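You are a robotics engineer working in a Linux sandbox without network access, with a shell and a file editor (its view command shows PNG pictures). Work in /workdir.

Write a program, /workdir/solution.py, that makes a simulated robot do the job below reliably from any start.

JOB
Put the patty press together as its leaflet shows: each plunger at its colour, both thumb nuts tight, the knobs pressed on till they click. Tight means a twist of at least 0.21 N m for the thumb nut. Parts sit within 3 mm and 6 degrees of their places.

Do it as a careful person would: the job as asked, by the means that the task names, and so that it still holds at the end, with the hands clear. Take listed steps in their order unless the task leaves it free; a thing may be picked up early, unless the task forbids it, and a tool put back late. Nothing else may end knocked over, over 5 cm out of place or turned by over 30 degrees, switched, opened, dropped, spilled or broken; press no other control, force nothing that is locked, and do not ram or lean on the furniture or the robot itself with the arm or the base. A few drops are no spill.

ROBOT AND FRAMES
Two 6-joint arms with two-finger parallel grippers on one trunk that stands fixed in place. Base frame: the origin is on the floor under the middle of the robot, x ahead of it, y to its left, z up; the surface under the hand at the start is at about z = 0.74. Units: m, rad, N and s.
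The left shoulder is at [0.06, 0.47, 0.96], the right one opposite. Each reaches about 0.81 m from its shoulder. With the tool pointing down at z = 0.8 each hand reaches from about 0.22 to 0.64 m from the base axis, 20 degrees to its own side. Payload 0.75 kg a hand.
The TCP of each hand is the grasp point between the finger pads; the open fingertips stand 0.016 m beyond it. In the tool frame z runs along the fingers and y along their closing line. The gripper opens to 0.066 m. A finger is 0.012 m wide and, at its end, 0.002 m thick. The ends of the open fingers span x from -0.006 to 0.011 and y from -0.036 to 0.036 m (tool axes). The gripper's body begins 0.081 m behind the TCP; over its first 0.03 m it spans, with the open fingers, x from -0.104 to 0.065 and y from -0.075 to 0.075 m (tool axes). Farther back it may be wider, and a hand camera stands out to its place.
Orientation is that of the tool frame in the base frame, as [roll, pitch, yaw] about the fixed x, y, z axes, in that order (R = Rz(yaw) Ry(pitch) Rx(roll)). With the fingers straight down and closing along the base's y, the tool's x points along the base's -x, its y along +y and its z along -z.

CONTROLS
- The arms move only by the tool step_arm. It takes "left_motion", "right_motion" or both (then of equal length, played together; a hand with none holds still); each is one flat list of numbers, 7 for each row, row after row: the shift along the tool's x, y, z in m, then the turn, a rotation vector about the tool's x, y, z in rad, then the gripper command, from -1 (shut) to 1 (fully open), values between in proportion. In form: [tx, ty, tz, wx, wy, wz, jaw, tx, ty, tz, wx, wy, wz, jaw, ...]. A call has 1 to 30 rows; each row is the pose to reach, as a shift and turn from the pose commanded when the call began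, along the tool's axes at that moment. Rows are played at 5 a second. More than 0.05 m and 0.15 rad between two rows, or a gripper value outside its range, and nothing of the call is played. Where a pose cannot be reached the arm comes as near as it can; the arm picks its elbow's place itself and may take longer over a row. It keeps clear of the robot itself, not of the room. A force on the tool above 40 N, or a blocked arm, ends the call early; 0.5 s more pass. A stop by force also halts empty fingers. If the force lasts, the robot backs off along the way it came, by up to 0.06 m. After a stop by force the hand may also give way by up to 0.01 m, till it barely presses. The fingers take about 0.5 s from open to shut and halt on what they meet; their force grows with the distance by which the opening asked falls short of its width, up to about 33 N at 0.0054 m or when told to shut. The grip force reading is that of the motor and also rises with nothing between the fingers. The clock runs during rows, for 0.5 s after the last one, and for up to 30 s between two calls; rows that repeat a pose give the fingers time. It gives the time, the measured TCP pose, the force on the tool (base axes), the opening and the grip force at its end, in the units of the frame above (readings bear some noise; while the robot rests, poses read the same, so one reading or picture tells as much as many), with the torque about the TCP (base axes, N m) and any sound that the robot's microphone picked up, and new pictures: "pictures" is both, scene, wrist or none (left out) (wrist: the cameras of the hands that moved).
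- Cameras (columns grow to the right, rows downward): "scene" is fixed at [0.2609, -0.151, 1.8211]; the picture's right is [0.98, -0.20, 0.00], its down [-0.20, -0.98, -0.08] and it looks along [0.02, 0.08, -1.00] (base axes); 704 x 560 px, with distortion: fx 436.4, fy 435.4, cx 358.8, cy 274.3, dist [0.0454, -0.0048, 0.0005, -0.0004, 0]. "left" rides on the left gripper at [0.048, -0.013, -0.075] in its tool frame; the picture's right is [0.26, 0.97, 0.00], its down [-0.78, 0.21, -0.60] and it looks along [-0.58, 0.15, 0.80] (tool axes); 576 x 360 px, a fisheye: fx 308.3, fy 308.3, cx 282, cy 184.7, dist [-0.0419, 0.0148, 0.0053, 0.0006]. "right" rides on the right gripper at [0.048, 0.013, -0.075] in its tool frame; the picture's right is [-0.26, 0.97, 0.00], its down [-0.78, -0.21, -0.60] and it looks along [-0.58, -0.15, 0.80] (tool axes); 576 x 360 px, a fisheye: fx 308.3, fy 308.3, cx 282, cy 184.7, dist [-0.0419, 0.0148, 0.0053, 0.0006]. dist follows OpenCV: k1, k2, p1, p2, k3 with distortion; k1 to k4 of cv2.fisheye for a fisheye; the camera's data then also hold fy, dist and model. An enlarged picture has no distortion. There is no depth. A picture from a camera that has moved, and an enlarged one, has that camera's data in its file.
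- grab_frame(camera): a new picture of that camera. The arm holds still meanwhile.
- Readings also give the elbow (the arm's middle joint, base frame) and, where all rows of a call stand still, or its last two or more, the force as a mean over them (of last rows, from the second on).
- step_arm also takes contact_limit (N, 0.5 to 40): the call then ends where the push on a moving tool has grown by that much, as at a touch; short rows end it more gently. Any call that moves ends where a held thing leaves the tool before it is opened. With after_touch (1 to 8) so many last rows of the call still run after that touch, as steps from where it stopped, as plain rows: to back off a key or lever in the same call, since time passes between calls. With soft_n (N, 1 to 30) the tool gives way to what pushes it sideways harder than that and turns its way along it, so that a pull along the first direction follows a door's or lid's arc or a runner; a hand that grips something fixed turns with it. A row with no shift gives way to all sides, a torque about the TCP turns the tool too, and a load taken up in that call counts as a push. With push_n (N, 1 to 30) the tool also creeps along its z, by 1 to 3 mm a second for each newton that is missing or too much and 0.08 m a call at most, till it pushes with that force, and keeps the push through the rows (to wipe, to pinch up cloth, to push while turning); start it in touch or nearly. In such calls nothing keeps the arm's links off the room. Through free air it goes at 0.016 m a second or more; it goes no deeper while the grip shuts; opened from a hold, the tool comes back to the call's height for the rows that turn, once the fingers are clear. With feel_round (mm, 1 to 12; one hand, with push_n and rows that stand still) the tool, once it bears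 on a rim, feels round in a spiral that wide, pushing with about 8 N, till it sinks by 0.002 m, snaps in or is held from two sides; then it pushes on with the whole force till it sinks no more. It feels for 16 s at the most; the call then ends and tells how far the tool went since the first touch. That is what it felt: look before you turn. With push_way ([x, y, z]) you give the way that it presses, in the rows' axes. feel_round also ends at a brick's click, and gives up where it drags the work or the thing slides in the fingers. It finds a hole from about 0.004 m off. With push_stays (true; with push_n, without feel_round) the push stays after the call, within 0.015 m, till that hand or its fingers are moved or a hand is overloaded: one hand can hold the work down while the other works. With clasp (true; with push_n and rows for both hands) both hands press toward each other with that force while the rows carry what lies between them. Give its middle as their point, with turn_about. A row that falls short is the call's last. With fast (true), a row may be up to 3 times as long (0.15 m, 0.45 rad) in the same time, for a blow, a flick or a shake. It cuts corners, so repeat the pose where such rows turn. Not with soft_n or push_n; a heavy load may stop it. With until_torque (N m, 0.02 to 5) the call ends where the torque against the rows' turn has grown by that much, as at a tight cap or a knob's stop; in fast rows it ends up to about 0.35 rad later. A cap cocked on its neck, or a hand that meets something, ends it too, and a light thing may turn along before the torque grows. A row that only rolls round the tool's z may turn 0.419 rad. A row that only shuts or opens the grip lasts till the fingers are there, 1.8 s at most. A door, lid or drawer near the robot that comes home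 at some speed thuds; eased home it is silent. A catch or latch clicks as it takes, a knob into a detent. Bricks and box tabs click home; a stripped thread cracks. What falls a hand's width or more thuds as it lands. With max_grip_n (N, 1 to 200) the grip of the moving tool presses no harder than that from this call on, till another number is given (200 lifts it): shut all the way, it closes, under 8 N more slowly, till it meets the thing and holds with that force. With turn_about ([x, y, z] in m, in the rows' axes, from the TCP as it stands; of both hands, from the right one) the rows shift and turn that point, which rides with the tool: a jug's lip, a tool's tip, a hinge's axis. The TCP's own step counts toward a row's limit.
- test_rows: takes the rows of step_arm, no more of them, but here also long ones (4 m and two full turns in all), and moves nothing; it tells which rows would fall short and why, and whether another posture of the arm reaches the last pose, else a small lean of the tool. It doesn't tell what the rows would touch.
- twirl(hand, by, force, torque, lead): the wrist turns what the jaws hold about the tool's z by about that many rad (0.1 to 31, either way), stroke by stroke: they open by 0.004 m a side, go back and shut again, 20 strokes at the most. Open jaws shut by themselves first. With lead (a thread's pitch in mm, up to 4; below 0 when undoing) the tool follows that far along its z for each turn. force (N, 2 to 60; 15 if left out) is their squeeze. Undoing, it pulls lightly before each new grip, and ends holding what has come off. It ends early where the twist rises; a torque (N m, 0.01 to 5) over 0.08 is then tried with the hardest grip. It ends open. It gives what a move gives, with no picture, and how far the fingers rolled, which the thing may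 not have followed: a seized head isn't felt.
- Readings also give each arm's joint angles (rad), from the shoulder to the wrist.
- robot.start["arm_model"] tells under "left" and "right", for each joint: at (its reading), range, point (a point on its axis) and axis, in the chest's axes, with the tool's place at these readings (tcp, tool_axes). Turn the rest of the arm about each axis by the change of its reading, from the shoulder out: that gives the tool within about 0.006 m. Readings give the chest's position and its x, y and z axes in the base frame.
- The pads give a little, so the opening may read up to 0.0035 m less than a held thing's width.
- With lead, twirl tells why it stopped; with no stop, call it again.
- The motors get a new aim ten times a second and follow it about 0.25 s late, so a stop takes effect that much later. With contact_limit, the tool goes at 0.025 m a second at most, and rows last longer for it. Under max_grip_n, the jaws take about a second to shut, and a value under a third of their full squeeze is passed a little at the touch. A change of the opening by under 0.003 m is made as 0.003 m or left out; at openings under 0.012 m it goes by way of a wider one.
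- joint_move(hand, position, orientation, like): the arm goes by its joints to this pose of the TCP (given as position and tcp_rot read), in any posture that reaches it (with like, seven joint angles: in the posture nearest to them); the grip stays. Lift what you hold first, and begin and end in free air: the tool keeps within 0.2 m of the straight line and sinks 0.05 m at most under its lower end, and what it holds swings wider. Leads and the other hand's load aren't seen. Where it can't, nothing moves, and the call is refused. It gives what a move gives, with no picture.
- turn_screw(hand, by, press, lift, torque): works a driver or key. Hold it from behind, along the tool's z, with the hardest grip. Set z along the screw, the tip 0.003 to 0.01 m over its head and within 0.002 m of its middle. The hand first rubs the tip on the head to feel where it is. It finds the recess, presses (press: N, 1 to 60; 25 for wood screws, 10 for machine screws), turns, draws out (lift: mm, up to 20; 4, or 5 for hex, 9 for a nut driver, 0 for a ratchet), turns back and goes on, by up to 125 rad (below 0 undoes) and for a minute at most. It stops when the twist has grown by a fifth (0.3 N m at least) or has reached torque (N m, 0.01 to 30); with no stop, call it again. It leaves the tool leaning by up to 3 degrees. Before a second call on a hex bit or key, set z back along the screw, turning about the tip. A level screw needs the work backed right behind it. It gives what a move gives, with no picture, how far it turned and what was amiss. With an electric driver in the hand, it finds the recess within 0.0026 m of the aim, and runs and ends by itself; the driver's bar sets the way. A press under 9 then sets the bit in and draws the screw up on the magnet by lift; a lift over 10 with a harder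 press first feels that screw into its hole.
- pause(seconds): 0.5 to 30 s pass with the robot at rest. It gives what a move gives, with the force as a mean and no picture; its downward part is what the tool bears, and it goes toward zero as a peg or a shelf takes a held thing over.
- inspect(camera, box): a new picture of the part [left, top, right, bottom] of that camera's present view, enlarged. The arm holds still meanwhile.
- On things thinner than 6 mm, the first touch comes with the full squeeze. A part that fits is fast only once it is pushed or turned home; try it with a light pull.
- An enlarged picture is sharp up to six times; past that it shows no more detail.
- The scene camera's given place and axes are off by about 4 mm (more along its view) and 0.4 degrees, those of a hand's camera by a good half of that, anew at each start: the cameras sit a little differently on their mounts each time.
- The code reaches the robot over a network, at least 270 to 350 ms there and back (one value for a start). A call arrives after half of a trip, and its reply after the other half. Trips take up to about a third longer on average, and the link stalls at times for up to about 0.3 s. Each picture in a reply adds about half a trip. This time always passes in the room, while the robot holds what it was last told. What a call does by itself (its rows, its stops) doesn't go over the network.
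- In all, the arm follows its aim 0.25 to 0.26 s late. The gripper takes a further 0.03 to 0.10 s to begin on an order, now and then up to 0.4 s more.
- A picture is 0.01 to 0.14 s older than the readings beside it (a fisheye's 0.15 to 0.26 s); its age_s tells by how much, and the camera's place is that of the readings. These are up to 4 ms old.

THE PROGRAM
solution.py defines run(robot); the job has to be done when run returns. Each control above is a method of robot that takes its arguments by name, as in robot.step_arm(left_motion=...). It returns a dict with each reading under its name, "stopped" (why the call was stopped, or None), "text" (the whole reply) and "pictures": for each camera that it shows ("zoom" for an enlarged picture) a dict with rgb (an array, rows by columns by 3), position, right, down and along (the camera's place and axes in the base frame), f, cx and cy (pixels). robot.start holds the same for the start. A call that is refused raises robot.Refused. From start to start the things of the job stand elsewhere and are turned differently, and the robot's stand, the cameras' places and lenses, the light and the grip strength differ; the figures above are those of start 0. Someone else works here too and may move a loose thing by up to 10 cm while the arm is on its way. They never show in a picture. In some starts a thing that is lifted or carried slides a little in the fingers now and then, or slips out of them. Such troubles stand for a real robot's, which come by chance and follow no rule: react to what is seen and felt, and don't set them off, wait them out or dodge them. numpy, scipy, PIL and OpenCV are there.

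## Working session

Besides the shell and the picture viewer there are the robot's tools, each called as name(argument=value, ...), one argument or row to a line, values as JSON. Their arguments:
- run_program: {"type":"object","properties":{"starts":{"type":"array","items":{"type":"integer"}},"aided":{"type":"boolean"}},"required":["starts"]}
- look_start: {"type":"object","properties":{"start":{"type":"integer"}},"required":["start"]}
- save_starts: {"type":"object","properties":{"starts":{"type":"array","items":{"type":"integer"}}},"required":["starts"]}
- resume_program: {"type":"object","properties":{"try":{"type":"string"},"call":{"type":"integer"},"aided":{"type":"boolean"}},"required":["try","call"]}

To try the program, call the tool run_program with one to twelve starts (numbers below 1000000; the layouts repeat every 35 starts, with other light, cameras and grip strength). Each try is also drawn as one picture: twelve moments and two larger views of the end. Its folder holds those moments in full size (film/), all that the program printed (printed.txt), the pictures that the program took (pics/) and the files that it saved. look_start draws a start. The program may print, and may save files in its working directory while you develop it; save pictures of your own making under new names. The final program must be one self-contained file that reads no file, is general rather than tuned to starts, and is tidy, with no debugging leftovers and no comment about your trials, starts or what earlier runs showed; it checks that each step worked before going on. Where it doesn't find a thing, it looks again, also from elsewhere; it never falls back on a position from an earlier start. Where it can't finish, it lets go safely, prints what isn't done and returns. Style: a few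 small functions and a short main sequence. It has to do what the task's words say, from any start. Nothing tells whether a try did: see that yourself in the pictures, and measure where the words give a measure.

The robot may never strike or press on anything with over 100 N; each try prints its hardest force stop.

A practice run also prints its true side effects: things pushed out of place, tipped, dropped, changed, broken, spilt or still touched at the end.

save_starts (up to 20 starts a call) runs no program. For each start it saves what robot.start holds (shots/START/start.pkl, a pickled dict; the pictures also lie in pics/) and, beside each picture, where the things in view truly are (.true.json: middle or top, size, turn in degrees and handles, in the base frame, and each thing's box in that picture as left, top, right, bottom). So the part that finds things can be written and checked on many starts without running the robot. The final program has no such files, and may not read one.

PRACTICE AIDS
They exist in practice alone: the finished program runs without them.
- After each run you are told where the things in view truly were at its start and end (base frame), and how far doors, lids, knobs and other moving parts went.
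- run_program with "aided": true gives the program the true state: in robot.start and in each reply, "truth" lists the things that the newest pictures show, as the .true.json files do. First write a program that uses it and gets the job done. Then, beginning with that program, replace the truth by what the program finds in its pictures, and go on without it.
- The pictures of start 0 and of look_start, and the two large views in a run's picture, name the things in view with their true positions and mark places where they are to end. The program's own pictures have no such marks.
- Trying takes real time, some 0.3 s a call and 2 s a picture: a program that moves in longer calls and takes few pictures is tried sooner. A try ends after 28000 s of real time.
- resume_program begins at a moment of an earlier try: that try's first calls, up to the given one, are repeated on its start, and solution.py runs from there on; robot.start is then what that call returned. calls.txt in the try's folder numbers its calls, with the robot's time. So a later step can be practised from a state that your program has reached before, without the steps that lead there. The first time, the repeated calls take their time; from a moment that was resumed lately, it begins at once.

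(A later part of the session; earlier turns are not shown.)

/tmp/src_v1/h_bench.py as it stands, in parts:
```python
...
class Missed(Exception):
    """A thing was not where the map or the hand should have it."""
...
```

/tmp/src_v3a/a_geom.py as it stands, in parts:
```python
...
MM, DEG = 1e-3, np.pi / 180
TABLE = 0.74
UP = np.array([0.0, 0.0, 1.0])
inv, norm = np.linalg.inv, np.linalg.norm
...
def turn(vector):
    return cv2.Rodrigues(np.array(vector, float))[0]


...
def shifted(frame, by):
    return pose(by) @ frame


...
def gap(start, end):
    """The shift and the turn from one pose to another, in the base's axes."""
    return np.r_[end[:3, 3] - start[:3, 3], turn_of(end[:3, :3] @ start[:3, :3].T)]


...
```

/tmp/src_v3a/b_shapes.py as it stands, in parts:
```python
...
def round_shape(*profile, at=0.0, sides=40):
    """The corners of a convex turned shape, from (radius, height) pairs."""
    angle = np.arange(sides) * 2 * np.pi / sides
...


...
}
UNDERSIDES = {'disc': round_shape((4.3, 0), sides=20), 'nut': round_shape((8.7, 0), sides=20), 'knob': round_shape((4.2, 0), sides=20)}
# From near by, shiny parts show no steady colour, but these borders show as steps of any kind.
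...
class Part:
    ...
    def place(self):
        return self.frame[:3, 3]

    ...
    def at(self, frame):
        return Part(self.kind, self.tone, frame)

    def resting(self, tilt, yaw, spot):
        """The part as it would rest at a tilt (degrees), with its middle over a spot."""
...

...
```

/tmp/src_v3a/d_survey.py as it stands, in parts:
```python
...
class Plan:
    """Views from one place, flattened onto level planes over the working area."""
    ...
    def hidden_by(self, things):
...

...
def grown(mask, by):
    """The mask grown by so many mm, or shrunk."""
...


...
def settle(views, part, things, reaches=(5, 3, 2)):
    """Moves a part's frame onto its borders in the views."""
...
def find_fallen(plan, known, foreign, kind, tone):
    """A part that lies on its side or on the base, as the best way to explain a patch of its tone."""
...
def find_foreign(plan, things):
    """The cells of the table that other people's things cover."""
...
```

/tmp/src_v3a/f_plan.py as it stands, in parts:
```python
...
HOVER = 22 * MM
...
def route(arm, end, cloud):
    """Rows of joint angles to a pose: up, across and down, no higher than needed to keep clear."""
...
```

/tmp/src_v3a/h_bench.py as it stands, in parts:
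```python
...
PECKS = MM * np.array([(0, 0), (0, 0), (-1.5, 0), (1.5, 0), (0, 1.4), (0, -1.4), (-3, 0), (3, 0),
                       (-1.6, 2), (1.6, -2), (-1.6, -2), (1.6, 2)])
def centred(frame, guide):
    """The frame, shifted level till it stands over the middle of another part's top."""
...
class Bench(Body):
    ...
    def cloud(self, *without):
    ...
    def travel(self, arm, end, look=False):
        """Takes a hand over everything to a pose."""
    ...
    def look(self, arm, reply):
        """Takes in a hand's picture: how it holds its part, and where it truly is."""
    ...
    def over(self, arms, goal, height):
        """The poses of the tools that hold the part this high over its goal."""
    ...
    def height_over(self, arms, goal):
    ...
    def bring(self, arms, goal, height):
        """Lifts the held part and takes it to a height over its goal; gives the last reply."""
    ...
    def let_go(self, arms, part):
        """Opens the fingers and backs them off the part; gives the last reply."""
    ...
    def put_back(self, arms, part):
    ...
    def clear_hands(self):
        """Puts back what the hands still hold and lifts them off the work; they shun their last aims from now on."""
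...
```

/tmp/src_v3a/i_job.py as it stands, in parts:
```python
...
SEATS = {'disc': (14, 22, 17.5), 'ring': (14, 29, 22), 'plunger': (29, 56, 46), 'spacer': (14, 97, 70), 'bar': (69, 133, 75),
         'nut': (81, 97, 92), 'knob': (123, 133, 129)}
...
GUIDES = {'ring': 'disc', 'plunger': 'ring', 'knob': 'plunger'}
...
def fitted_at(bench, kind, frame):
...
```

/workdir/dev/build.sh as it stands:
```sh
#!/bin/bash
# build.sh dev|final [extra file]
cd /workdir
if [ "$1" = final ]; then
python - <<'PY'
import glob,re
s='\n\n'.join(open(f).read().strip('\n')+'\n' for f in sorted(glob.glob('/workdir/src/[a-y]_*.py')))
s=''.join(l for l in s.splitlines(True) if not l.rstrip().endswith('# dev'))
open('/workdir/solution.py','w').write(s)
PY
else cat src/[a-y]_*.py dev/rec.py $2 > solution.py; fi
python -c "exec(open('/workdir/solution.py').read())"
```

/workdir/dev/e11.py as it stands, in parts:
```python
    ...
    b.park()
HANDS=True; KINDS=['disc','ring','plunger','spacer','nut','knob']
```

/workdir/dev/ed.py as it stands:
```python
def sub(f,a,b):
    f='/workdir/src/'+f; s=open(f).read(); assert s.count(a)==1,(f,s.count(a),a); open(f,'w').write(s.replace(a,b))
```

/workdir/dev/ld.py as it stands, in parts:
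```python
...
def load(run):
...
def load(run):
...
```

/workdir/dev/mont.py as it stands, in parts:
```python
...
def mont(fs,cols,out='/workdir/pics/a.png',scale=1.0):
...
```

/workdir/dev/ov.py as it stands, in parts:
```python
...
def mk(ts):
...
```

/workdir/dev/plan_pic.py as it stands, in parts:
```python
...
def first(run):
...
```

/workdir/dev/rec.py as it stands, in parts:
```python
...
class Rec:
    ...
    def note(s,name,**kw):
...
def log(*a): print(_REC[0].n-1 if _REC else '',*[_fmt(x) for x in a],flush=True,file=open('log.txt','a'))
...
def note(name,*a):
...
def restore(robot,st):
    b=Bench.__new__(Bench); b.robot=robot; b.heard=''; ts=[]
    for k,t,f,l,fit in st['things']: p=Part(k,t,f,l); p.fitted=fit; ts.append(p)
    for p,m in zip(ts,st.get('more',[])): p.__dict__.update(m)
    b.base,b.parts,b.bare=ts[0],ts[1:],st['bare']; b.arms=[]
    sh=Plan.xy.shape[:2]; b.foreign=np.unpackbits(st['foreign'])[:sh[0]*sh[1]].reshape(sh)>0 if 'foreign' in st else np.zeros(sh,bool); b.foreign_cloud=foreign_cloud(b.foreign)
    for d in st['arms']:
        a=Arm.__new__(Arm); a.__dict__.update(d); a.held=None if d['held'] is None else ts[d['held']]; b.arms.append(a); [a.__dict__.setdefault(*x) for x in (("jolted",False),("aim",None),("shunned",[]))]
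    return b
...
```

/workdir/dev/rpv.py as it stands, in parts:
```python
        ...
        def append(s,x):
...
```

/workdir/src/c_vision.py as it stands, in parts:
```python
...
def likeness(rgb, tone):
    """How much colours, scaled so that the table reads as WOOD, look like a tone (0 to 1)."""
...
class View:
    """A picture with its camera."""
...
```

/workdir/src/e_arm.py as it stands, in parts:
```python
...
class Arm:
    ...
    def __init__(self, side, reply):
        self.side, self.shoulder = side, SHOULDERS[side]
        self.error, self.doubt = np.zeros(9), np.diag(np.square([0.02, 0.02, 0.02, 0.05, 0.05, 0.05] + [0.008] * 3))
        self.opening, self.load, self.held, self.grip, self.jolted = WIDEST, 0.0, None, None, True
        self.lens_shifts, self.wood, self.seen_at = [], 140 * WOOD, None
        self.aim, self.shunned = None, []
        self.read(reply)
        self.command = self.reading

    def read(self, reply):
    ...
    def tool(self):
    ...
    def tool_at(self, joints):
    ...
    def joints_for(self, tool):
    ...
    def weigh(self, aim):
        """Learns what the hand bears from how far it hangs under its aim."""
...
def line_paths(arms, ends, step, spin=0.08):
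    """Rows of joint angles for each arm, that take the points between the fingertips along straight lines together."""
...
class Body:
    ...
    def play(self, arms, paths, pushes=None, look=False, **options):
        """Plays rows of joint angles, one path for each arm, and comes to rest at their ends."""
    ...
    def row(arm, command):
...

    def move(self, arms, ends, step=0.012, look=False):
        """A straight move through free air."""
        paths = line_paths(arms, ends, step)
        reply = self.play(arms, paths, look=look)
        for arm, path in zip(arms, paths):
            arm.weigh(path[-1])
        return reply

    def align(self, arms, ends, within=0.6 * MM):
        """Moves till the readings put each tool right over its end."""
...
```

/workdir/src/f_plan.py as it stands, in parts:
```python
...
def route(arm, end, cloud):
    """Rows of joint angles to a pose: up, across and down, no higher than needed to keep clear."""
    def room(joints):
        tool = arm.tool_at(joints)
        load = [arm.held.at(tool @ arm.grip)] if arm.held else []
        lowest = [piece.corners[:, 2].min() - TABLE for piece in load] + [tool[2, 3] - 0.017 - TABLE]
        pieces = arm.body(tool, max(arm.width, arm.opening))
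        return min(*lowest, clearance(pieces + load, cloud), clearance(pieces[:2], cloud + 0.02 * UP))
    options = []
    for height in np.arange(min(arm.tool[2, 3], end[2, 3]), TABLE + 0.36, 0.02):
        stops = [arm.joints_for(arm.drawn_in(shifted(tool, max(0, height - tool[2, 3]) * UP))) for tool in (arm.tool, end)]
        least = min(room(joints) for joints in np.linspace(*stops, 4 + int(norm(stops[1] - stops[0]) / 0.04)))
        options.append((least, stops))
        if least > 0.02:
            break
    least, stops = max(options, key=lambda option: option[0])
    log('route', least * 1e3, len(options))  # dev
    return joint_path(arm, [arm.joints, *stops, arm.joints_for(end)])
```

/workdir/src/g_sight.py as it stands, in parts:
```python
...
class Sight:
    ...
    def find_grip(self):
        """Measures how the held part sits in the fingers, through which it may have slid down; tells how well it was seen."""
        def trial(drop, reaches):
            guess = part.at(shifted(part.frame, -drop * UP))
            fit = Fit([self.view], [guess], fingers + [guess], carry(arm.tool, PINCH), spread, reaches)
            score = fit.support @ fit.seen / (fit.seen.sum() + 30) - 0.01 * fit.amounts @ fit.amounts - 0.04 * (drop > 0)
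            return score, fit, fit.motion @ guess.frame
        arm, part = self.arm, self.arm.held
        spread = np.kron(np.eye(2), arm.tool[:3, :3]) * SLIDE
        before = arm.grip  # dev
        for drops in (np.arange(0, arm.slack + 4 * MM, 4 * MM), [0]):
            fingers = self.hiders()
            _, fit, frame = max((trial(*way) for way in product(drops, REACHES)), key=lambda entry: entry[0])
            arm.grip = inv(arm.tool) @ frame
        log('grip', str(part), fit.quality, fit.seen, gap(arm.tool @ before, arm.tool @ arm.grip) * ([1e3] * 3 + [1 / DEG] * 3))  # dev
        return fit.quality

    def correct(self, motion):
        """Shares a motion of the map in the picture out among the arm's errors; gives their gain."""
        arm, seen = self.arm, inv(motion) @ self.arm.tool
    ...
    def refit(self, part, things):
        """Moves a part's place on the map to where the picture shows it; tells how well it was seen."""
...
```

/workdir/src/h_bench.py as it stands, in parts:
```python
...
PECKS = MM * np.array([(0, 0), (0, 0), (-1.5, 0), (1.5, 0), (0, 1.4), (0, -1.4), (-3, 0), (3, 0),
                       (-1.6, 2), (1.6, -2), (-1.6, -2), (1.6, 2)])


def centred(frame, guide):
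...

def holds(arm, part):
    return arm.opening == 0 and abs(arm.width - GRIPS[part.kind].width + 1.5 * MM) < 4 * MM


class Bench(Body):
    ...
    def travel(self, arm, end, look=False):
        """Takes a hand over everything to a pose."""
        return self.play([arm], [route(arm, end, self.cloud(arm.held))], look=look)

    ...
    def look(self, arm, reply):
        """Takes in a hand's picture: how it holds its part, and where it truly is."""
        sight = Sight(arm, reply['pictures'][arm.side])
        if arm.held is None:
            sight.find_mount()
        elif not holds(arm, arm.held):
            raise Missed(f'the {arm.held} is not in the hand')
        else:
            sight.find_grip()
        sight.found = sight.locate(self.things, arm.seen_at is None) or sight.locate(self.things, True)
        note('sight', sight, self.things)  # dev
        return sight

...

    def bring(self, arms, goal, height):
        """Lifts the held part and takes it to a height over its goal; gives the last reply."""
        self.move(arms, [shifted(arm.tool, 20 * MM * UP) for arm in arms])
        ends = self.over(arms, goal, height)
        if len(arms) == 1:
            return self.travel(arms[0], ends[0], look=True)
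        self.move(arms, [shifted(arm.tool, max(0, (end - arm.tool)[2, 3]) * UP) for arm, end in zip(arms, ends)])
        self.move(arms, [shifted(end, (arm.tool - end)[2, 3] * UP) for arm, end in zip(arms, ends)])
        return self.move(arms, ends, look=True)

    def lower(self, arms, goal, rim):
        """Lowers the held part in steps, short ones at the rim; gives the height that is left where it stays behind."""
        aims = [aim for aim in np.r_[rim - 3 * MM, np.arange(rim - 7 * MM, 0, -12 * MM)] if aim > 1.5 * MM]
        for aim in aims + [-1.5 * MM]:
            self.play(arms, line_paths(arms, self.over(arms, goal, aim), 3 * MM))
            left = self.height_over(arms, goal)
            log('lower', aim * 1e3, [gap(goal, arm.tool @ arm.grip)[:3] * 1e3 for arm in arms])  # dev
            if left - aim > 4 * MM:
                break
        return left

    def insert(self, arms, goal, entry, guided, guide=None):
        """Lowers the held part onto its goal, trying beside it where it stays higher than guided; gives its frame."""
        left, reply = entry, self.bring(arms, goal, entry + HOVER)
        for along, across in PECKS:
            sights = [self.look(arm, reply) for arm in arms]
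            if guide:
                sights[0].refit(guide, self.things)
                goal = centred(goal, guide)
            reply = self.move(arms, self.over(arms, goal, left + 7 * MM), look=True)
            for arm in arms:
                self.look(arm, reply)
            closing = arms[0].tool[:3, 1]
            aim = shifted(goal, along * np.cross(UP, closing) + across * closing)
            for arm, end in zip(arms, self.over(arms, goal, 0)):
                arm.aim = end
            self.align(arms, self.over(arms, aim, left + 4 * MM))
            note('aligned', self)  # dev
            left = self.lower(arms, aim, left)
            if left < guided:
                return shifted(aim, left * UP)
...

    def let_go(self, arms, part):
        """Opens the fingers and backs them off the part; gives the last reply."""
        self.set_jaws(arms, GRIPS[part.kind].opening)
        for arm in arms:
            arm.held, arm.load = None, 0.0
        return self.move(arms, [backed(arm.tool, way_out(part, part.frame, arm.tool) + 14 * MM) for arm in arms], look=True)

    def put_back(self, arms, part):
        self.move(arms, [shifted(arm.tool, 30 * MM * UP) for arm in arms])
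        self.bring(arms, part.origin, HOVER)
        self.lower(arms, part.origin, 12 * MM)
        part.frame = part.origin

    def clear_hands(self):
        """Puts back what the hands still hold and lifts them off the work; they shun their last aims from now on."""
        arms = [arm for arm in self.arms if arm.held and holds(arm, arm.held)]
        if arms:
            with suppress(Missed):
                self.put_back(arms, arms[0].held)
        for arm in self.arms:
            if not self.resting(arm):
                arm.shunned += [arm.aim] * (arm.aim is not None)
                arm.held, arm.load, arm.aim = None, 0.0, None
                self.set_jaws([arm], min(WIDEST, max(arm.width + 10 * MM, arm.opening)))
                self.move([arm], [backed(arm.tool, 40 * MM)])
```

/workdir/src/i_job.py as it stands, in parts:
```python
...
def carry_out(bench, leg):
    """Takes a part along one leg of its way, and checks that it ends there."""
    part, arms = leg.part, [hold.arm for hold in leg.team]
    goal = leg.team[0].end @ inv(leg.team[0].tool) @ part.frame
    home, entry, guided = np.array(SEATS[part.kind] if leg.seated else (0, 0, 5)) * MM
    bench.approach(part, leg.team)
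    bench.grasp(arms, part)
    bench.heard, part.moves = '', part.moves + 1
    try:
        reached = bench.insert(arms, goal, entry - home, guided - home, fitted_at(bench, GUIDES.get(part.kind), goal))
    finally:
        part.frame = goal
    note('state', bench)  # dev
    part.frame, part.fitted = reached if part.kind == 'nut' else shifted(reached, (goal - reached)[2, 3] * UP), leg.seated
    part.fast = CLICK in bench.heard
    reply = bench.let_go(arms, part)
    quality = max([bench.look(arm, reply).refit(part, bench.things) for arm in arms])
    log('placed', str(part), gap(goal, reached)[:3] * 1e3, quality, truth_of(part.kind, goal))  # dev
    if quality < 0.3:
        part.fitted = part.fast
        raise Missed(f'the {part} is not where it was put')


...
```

View /workdir/pics/a.png

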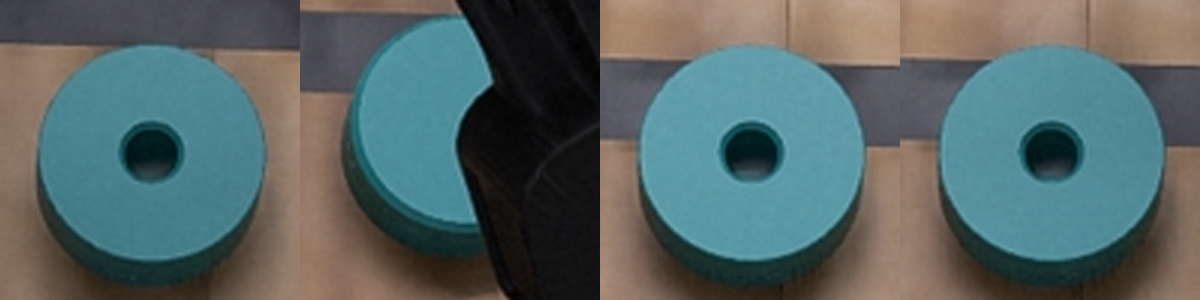

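```bash
cd /workdir/dev; python - <<'E'
from ed import sub
sub('b_shapes.py',"'disc': round_shape((4.3, 0), sides=20)","'disc': round_shape((6.3, 0), sides=20)")
sub('g_sight.py',"""        before = arm.grip  # dev
""","""        before = arm.grip
""")
sub('g_sight.py',"""  # dev
        return fit.quality

    def correct""","""  # dev
        if fit.quality < 0.4:
            arm.grip = before
        return fit.quality >= 0.4

    def correct""")
sub('g_sight.py',"may have slid down; tells how well it was seen.","may have slid down; tells if it was seen.")
sub('f_plan.py',"load = [arm.held.at(tool @ arm.grip)] if arm.held else []","load = [arm.held.at(shifted(tool @ arm.grip, -drop * UP)) for drop in drops]")
sub('f_plan.py',"    options = []\n    for height","    options, drops = [], {0, max(0, arm.slack - HOVER)} if arm.held else ()\n    for height")
sub('e_arm.py','''    def move(self, arms, ends, step=0.012, look=False):
        """A straight move through free air."""
        paths = line_paths(arms, ends, step)
        reply = self.play(arms, paths, look=look)
        for arm, path in zip(arms, paths):
            arm.weigh(path[-1])
        return reply
''','''    def glide(self, arms, paths, look=False):
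        """Plays paths through free air, and checks that the hands get to their ends."""
        reply = self.play(arms, paths, look=look)
        for arm, path in zip(arms, paths):
            if (off := norm(gap(arm.tool, arm.tool_at(path[-1]))[:3])) > 6 * MM: log('OFF', off * 1e3, arm.jolted)  # dev
            if norm(gap(arm.tool, arm.tool_at(path[-1]))[:3]) > 14 * MM and not arm.jolted:
                raise Missed(f'the {arm.side} hand met something')
            arm.weigh(path[-1])
        return reply

    def move(self, arms, ends, step=0.012, look=False):
        return self.glide(arms, line_paths(arms, ends, step), look)
''')
sub('h_bench.py',"return self.play([arm], [route(arm, end, self.cloud(arm.held))], look=look)","return self.glide([arm], [route(arm, end, self.cloud(arm.held))], look)")
sub('h_bench.py',"            sight.find_grip()\n","            arm.grip_seen = sight.find_grip()\n")
sub('e_arm.py',"self.aim, self.shunned = None, []","self.aim, self.shunned, self.grip_seen = None, [], False")
s=open('../src/h_bench.py').read()
a=s.index("    def bring("); b=s.index("    def let_go(")
s=s[:a]+'''    def bring(self, arms, goal, height):
        """Takes the held part to a height over its goal, minding that it may slide down on the way; gives the last reply."""
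        self.move(arms, [shifted(arm.tool, 20 * MM * UP) for arm in arms])
        if len(arms) == 1:
            extra = max(0, arms[0].slack - HOVER)
            reply = self.travel(arms[0], self.over(arms, goal, height + extra)[0], look=True)
            if not extra:
                return reply
            self.look(arms[0], reply)
        else:
            self.move(arms, [shifted(arm.tool, (OVER_ALL - (arm.tool @ arm.grip)[2, 3]) * UP) for arm in arms])
            self.move(arms, self.over(arms, goal, OVER_ALL - goal[2, 3]))
        return self.move(arms, self.over(arms, goal, height), look=True)

    def lower(self, arms, goal, aims):
        """Lowers the held part through some heights over its goal till it stays behind; gives the height that is left."""
        for aim in aims:
            self.play(arms, line_paths(arms, self.over(arms, goal, aim), 3 * MM))
            left = self.height_over(arms, goal)
            log('lower', aim * 1e3, [gap(goal, arm.tool @ arm.grip)[:3] * 1e3 for arm in arms])  # dev
            if left - aim > 4 * MM:
                break
        return left

    def wiggle(self, arms, goal):
        """Leads the held part round in small circles while pressing it lightly down; gives the height that is left."""
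        height, angles = self.height_over(arms, goal), np.arange(23) * 36 * DEG
        radii = np.interp(angles, np.array([0, 2, 10, 13, 20, 22]) * 36 * DEG, np.array([0, 1.2, 1.5, 2.5, 2.5, 0]) * MM)
        rows = [self.over(arms, shifted(goal, radius * turn(UP * angle)[:, 0]), height) for radius, angle in zip(radii, angles)]
        self.play(arms, [[arm.joints_for(row[index]) for row in rows] for index, arm in enumerate(arms)], [-4 * UP] * len(rows))
        log('wiggle', height * 1e3, [gap(goal, arm.tool @ arm.grip)[:3] * 1e3 for arm in arms])  # dev
        return self.height_over(arms, goal)

    def insert(self, arms, goal, entry, guided, guide=None):
        """Lowers the held part onto its goal, trying beside it where it stays higher than guided; gives its frame."""
        left, reply = entry, self.bring(arms, goal, entry + HOVER)
        for along, across in PECKS:
            sights = [self.look(arm, reply) for arm in arms]
            if not any(arm.grip_seen for arm in arms):
                raise Missed(f'the {arms[0].held} has shifted in the fingers')
            if guide:
                sights[0].refit(guide, self.things)
                goal = centred(goal, guide)
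            reply = self.move(arms, self.over(arms, goal, left + 7 * MM), look=True)
            for arm, end in zip(arms, self.over(arms, goal, 0)):
                self.look(arm, reply)
                arm.aim = end
            closing = arms[0].tool[:3, 1]
            aim = shifted(goal, along * np.cross(UP, closing) + across * closing)
            self.align(arms, self.over(arms, aim, left + 4 * MM))
            note('aligned', self)  # dev
            left = self.lower(arms, aim, steps_down(left))
            if left >= guided:
                left = self.lower(arms, aim, steps_down(self.wiggle(arms, aim)))
            if left < guided:
                return shifted(aim, left * UP)
            reply = self.move(arms, [shifted(arm.tool, 12 * MM * UP) for arm in arms], look=True)
        raise Missed(f'the {arms[0].held} does not go on')

    def set_down(self, arms, goal):
        """Takes the held part to a place on the table, and feels for the table from as high as the part may hang."""
        reply = self.bring(arms, goal, HOVER)
        for arm in arms:
            self.look(arm, reply)
        height = max(6 * MM + arm.slack * (not arm.grip_seen) for arm in arms)
        self.align(arms, self.over(arms, goal, height), 1.2 * MM)
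        self.lower(arms, goal, np.arange(height - 4 * MM, -9 * MM, -3 * MM))
        return goal

'''+s[b:]
a=s.index("    def put_back("); b=s.index("    def clear_hands(")
s=s[:a]+s[b:]
s=s.replace("""                self.put_back(arms, arms[0].held)
""","""                arms[0].held.frame = self.set_down(arms, arms[0].held.origin)
""")
s=s.replace('''def holds(arm, part):''','''def steps_down(rim):
    """The heights by which a part goes home from a rim, in short steps at first."""
    return [aim for aim in np.r_[rim - 3 * MM, np.arange(rim - 7 * MM, 0, -12 * MM)] if aim > 1.5 * MM] + [-1.5 * MM]


def holds(arm, part):''')
s=s.replace("(-1.6, -2), (1.6, 2)])\n","(-1.6, -2), (1.6, 2)])\nOVER_ALL = TABLE + 0.155\n")
open('../src/h_bench.py','w').write(s)
sub('i_job.py',"""    home, entry, guided = np.array(SEATS[part.kind] if leg.seated else (0, 0, 5)) * MM
""","""    guide, (home, entry, guided) = fitted_at(bench, GUIDES.get(part.kind), goal), np.array(SEATS[part.kind]) * MM
""")
sub('i_job.py',"bench.insert(arms, goal, entry - home, guided - home, fitted_at(bench, GUIDES.get(part.kind), goal))","bench.insert(arms, goal, entry - home, guided - home, guide) if leg.seated else bench.set_down(arms, goal)")
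E
sed -i 's/(("jolted",False),/(("jolted",False),("grip_seen",False),/' rec.py
cat > tmp1.py <<'E'
exec(open('ov.py').read().split("if __name__")[0])
for run in ('020_start6','020_start13'):
    L=load(run); V=[]
    for n,name,kw,r in L:
        if name=='grab_frame': whole=View(r['pictures']['scene']); V=[]
        if name=='inspect': V.append(View(r['pictures']['zoom'],whole.wood))
        if name=='note:map' and V and n<250:
            ts=mk(kw['things']); out=[]
            for p in ts:
                if p.kind=='disc' and not p.lying:
                    o=[t for t in ts if t is not p]; out.append((p.place[:2].round(2).tolist(),[round(settle(V,p.resting(t,0,np.r_[p.place[:2],TABLE]),o).merit) for t in (0,180)]))
            print(run,n,out)
E
python tmp1.py
```

```text
020_start6 11 [([0.61, -0.12], [56, 42]), ([0.3, 0.32], [60, 47]), ([0.47, 0.32], [59, 44])]
020_start6 71 [([0.61, -0.12], [53, 39]), ([0.47, 0.32], [57, 45])]
020_start6 104 [([0.61, -0.12], [56, 40]), ([0.47, 0.32], [61, 43]), ([0.33, 0.3], [54, 67])]
020_start6 247 [([0.61, -0.12], [56, 42]), ([0.47, 0.32], [5, -10]), ([0.28, 0.32], [78, 92])]
020_start13 11 [([0.56, 0.31], [113, 76]), ([0.39, 0.41], [89, 60]), ([0.66, 0.31], [86, 63])]
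020_start13 65 [([0.56, 0.31], [111, 71]), ([0.66, 0.31], [88, 65])]
020_start13 113 [([0.56, 0.31], [111, 73]), ([0.66, 0.31], [92, 64]), ([0.34, 0.35], [65, 89])]
020_start13 150 [([0.56, 0.31], [107, 69]), ([0.66, 0.31], [87, 65]), ([0.34, 0.35], [61, 85])]
020_start13 172 [([0.56, 0.31], [110, 75]), ([0.66, 0.31], [88, 64]), ([0.34, 0.35], [61, 87])]
020_start13 194 [([0.56, 0.31], [112, 72]), ([0.66, 0.31], [87, 64]), ([0.34, 0.35], [69, 93])]
020_start13 214 [([0.56, 0.31], [106, 75]), ([0.66, 0.31], [86, 64]), ([0.34, 0.35], [59, 87])]
020_start13 236 [([0.56, 0.31], [110, 74]), ([0.66, 0.31], [80, 61]), ([0.34, 0.35], [65, 86])]
```

```bash
cd /workdir; sed -i 's/^HANDS=True/HANDS=False/' dev/e11.py; dev/build.sh dev dev/e11.py
```

```text
(no output)
```

run_program(
  starts=[6,10,13],
  aided=true,
)

```text
start 6: the program crashed; ended at 125 s after 51 calls; force stops 0; side effects: none; picture: runs/023_start6/film.png
truly, at the start (base frame, m): ejector disc middle [0.3, 0.324, 0.747], turned -16.0 degrees; mould ring middle [0.32, 0.197, 0.761], turned 2.0 degrees; red plunger middle [0.438, -0.208, 0.792], turned 64.0 degrees; ejector disc middle [0.466, 0.319, 0.747], turned -83.0 degrees; mould ring middle [0.455, 0.168, 0.761], turned -72.0 degrees; yellow plunger middle [0.301, -0.219, 0.792], turned -117.0 degrees; ejector disc middle [0.612, -0.12, 0.747], turned -81.0 degrees; mould ring middle [0.611, 0.111, 0.761], turned -149.0 degrees; green plunger middle [0.518, -0.215, 0.792], turned -91.0 degrees; bridge bar middle [0.365, -0.007, 0.746], turned -93.0 degrees; spacer tube middle [0.527, 0.175, 0.767], turned -94.0 degrees; spacer tube middle [0.544, -0.29, 0.767], turned 48.0 degrees; red plunger knob middle [0.306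, -0.337, 0.753], turned 23.0 degrees; yellow plunger knob middle [0.454, -0.296, 0.753], turned 167.0 degrees; green plunger knob middle [0.62, -0.248, 0.753], turned -54.0 degrees; thumb nut middle [0.306, 0.121, 0.747], turned 100.0 degrees
truly, at the end (base frame, m): ejector disc middle [0.291, 0.004, 0.764], turned -60.0 degrees; mould ring middle [0.32, 0.197, 0.761], turned 2.0 degrees; red plunger middle [0.438, -0.208, 0.792], turned 64.0 degrees; ejector disc middle [0.466, 0.319, 0.747], turned -83.0 degrees; mould ring middle [0.455, 0.168, 0.761], turned -72.0 degrees; yellow plunger middle [0.301, -0.219, 0.792], turned -117.0 degrees; ejector disc middle [0.612, -0.12, 0.747], turned -81.0 degrees; mould ring middle [0.611, 0.111, 0.761], turned -149.0 degrees; green plunger middle [0.518, -0.215, 0.792], turned -91.0 degrees; bridge bar middle [0.365, -0.007, 0.746], turned -93.0 degrees; spacer tube middle [0.527, 0.175, 0.767], turned -94.0 degrees; spacer tube middle [0.544, -0.29, 0.767], turned 48.0 degrees; red plunger knob middle [0.306, -0.337, 0.753], turned 23.0 degrees; yellow plunger knob middle [0.454, -0.296, 0.753], turned 167.0 degrees; green plunger knob middle [0.62, -0.248, 0.753], turned -54.0 degrees; thumb nut middle [0.306, 0.121, 0.747], turned 100.0 degrees
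Traceback (most recent call last):
  File "solution.py", line 1723, in run
    log('TOPPLE',kind,tilt,leg.cost,[(h.arm.side,np.arccos(-h.tool[2,2])/DEG,np.arccos(-h.end[2,2])/DEG) for h in leg.team])
                                      ^^^^^^^^^^
AttributeError: 'NoneType' object has no attribute 'side'

start 10: the program crashed; ended at 120 s after 48 calls; force stops 0; side effects: none; picture: runs/023_start10/film.png
truly, at the start (base frame, m): ejector disc middle [0.568, 0.115, 0.747], turned -49.0 degrees; mould ring middle [0.307, 0.216, 0.761], turned -160.0 degrees; red plunger middle [0.458, -0.254, 0.792], turned 154.0 degrees; ejector disc middle [0.554, 0.218, 0.747], turned -27.0 degrees; mould ring middle [0.429, 0.195, 0.761], turned 11.0 degrees; yellow plunger middle [0.327, -0.286, 0.792], turned -5.0 degrees; ejector disc middle [0.58, 0.315, 0.747], turned -138.0 degrees; mould ring middle [0.648, -0.139, 0.761], turned 23.0 degrees; green plunger middle [0.555, -0.23, 0.792], turned -51.0 degrees; bridge bar middle [0.385, 0.011, 0.746], turned -92.0 degrees; spacer tube middle [0.564, -0.119, 0.767], turned -156.0 degrees; spacer tube middle [0.579, -0.037, 0.767], turned 81.0 degrees; red plunger knob middle [0.309, -0.349, 0.753], turned 1.0 degrees; yellow plunger knob middle [0.428, -0.326, 0.753], turned 20.0 degrees; green plunger knob middle [0.614, -0.321, 0.753], turned 51.0 degrees; thumb nut middle [0.315, -0.012, 0.747], turned -143.0 degrees
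truly, at the end (base frame, m): ejector disc middle [0.568, 0.115, 0.747], turned -49.0 degrees; mould ring middle [0.307, 0.216, 0.761], turned -160.0 degrees; red plunger middle [0.458, -0.254, 0.792], turned 154.0 degrees; ejector disc middle [0.554, 0.218, 0.747], turned -27.0 degrees; mould ring middle [0.429, 0.195, 0.761], turned 11.0 degrees; yellow plunger middle [0.327, -0.286, 0.792], turned -5.0 degrees; ejector disc middle [0.28, 0.069, 0.764], turned 90.0 degrees; mould ring middle [0.648, -0.139, 0.761], turned 23.0 degrees; green plunger middle [0.555, -0.23, 0.792], turned -51.0 degrees; bridge bar middle [0.385, 0.011, 0.746], turned -92.0 degrees; spacer tube middle [0.564, -0.119, 0.767], turned -156.0 degrees; spacer tube middle [0.579, -0.037, 0.767], turned 81.0 degrees; red plunger knob middle [0.309, -0.349, 0.753], turned 1.0 degrees; yellow plunger knob middle [0.428, -0.326, 0.753], turned 20.0 degrees; green plunger knob middle [0.614, -0.321, 0.753], turned 51.0 degrees; thumb nut middle [0.315, -0.012, 0.747], turned -143.0 degrees
Traceback (most recent call last):
  File "solution.py", line 1723, in run
    log('TOPPLE',kind,tilt,leg.cost,[(h.arm.side,np.arccos(-h.tool[2,2])/DEG,np.arccos(-h.end[2,2])/DEG) for h in leg.team])
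                                      ^^^^^^^^^^
AttributeError: 'NoneType' object has no attribute 'side'

start 13: the program crashed; ended at 636 s after 261 calls; force stops 0; side effects: none; picture: runs/023_start13/film.png
truly, at the start (base frame, m): ejector disc middle [0.386, 0.421, 0.747], turned 25.0 degrees; mould ring middle [0.345, 0.271, 0.761], turned -110.0 degrees; red plunger middle [0.421, -0.122, 0.792], turned 91.0 degrees; ejector disc middle [0.552, 0.325, 0.747], turned 91.0 degrees; mould ring middle [0.293, 0.171, 0.761], turned 163.0 degrees; yellow plunger middle [0.308, -0.126, 0.792], turned 168.0 degrees; ejector disc middle [0.648, 0.316, 0.747], turned -30.0 degrees; mould ring middle [0.599, 0.031, 0.761], turned 166.0 degrees; green plunger middle [0.517, -0.116, 0.792], turned -132.0 degrees; bridge bar middle [0.384, 0.075, 0.746], turned -91.0 degrees; spacer tube middle [0.566, 0.213, 0.767], turned 174.0 degrees; spacer tube middle [0.598, -0.083, 0.767], turned 101.0 degrees; red plunger knob middle [0.311, -0.232, 0.753], turned -65.0 degrees; yellow plunger knob middle [0.393, -0.239, 0.753], turned -91.0 degrees; green plunger knob middle [0.657, -0.069, 0.753], turned 19.0 degrees; thumb nut middle [0.275, 0.301, 0.747], turned 171.0 degrees
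truly, at the end (base frame, m): ejector disc middle [0.444, 0.379, 0.747], turned -16.0 degrees; mould ring middle [0.521, 0.393, 0.768], turned 148.0 degrees; red plunger middle [0.421, -0.122, 0.792], turned 91.0 degrees; ejector disc middle [0.552, 0.325, 0.747], turned 91.0 degrees; mould ring middle [0.293, 0.171, 0.761], turned 163.0 degrees; yellow plunger middle [0.377, 0.326, 0.754], turned 180.0 degrees; ejector disc middle [0.648, 0.316, 0.747], turned -30.0 degrees; mould ring middle [0.599, 0.031, 0.761], turned 166.0 degrees; green plunger middle [0.517, -0.116, 0.792], turned -132.0 degrees; bridge bar middle [0.384, 0.075, 0.746], turned -91.0 degrees; spacer tube middle [0.465, 0.306, 0.767], turned 127.0 degrees; spacer tube middle [0.598, -0.083, 0.767], turned 101.0 degrees; red plunger knob middle [0.311, -0.232, 0.753], turned -65.0 degrees; yellow plunger knob middle [0.393, -0.239, 0.753], turned -91.0 degrees; green plunger knob middle [0.657, -0.069, 0.753], turned 19.0 degrees; thumb nut middle [0.569, 0.18, 0.755], turned 179.0 degrees
Traceback (most recent call last):
  File "solution.py", line 1723, in run
    log('TOPPLE',kind,tilt,leg.cost,[(h.arm.side,np.arccos(-h.tool[2,2])/DEG,np.arccos(-h.end[2,2])/DEG) for h in leg.team])
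                                      ^^^^^^^^^^
AttributeError: 'NoneType' object has no attribute 'side'
```

```bash
cd /workdir; for s in 6 10 13; do echo == $s; grep -E "TOPPLE|RIGHT|EXPECT|FOUND|placed|MISSED|OFF|search" runs/023_start$s/log.txt | cut -c1-150; done
```

```text
== 6
19 TOPPLE disc 90 5.54 [[left 40.00 50.00]]
40 placed disc [0.00 0.00 0.00] 0.83 true [0.291, 0.004, 0.764] tilt 90 yaw -60.0
51 EXPECT disc 90.00 [283.64 4.43 763.30] [0.87 0.49 -0.00] true [0.291, 0.004, 0.764] tilt 90 yaw -60.0
51    FOUND 90.00 [284.33 -0.19 763.30] [0.85 0.52 0.00]
== 10
19 TOPPLE disc 90 5.05 [[left 40.00 50.00]]
37 placed disc [0.00 0.00 0.00] 0.67 true [0.28, 0.069, 0.764] tilt 90 yaw 90.0
48 EXPECT disc 90.00 [264.45 79.88 763.30] [1.00 0.01 0.00] true [0.28, 0.069, 0.764] tilt 90 yaw 90.0
48    FOUND 90.00 [263.68 77.64 763.30] [1.00 0.02 0.00]
== 13
19 TOPPLE disc 90 4.81 [[left 48.00 42.00]]
41 placed disc [0.00 0.00 0.00] 0.73 true [0.478, 0.269, 0.764] tilt 90 yaw 0.0
51 EXPECT disc 90.00 [487.63 251.80 763.30] [0.01 1.00 -0.00] true [0.478, 0.269, 0.764] tilt 90 yaw 0.0
51    FOUND 90.00 [486.25 266.19 763.30] [-0.01 -1.00 0.00]
51 TOPPLE disc 180 4.61 [[left 54.00 36.00]]
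69 placed disc [0.00 0.00 0.00] 0.75 true [0.444, 0.379, 0.747] tilt 0 yaw -16.0
80 EXPECT disc 180.00 [452.00 367.99 755.00] [0.00 -0.00 -1.00] true [0.444, 0.379, 0.747] tilt 0 yaw -16.0
80    FOUND 0.00 [451.24 368.88 740.00] [0.00 0.00 1.00]
80 TOPPLE ring 90 4.66 [[left 44.00 46.00]]
97 placed ring [0.00 0.00 0.00] 0.96 true [0.521, 0.393, 0.768] tilt 90 yaw 148.0
109 search 16
110 search 16
111 search 16
112 search 16
113 search 17
113 EXPECT ring 90.00 [534.93 403.90 767.80] [-0.52 -0.86 0.00] true [0.521, 0.393, 0.768] tilt 90 yaw 148.0
113    FOUND 0.00 [454.75 568.61 740.00] [0.00 0.00 1.00]
113 TOPPLE plunger 102 8.81 [[left 52.00 50.00]]
132 placed yellow plunger [0.00 0.00 0.00] 0.27 true [0.377, 0.326, 0.754] tilt 102 yaw 180.0
132 MISSED the yellow plunger is not where it was put
145 TOPPLE spacer 90 5.84 [[left 52.00 38.00]]
162 placed spacer [0.00 0.00 0.00] 0.92 true [0.5, 0.265, 0.751] tilt 90 yaw 90.0
173 EXPECT spacer 90.00 [534.74 260.03 751.30] [-1.00 -0.00 -0.00] true [0.5, 0.265, 0.751] tilt 90 yaw 90.0
173    FOUND 90.00 [481.05 254.91 751.30] [1.00 0.00 0.00]
173 RIGHT spacer 14.13 [[left 6.00 6.00]]
190 placed spacer [0.00 0.00 0.00] 1.00 true [0.319, 0.252, 0.751] tilt 90 yaw 90.0
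200 EXPECT spacer 90.00 [299.09 241.79 751.30] [1.00 0.00 0.00] true [0.319, 0.252, 0.751] tilt 90 yaw 90.0
200    FOUND 90.00 [299.26 241.11 751.30] [1.00 0.00 0.00]
200 RIGHT spacer 6.45 [[left 42.00 48.00]]
219 placed spacer [0.00 0.00 0.00] 0.92 true [0.465, 0.306, 0.767] tilt 180 yaw 127.0
230 EXPECT spacer 0.00 [471.28 296.77 740.00] [-0.00 -0.00 1.00] true [0.465, 0.306, 0.767] tilt 180 yaw 127.0
230    FOUND 0.00 [472.66 295.59 740.00] [0.00 0.00 1.00]
230 TOPPLE nut 90 5.46 [[left 40.00 50.00]]
250 placed nut [0.00 0.00 0.00] 0.79 true [0.569, 0.18, 0.755] tilt 90 yaw 179.0
261 EXPECT nut 90.00 [578.01 161.28 754.75] [0.00 1.00 0.00] true [0.569, 0.18, 0.755] tilt 90 yaw 179.0
261    FOUND 90.00 [577.79 162.82 754.75] [0.06 1.00 0.00]
```

```bash
cd /workdir/dev; cat > svr.py <<'E'
# surveys(run): [(n, plan, things after)] of a run
exec(open('ov.py').read().split("if __name__")[0])
def surveys(run):
    V=[];out=[]
    for n,name,kw,r in load(run):
        if name=='grab_frame': whole=View(r['pictures']['scene']); V=[]
        if name=='inspect': V.append(View(r['pictures']['zoom'],whole.wood))
        if name=='note:map' and V: out.append((n,Plan(V),mk(kw['things']))); V=[]
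    return out
def plan_img(plan,h=0):
    plan.likeness('wood',h); return np.clip(plan.levels[h]*150,0,255).astype(np.uint8)
E
cat > tmp1.py <<'E'
exec(open('svr.py').read())
S=surveys('023_start13'); print([s[0] for s in S]); foreign=find_foreign(S[0][1],S[0][2])
n,plan,ts=[s for s in S if 100<s[0]<112][0]
DEBUG=True
print(find_fallen(plan,ts,foreign,'ring','grey'))
im=plan_img(plan); like=plan.likeness('grey',0)
m=(like>.5)&~foreign&~plan.hidden_by(ts); m2=grown(grown(grown(m,3),-6),3)
ov=im.copy(); ov[foreign]=ov[foreign]//2+(100,0,0); ov[m]=(0,0,255); ov[m2]=(0,255,0)
c=lambda a:cv2.resize(a[60:330,520:820],None,fx=2.2,fy=2.2,interpolation=cv2.INTER_CUBIC)
mont([c(im),c(ov)],2)
E
python tmp1.py
```

```text
[11, 51, 80, 108, 145, 173, 200, 230, 261]
ring []
[]
```

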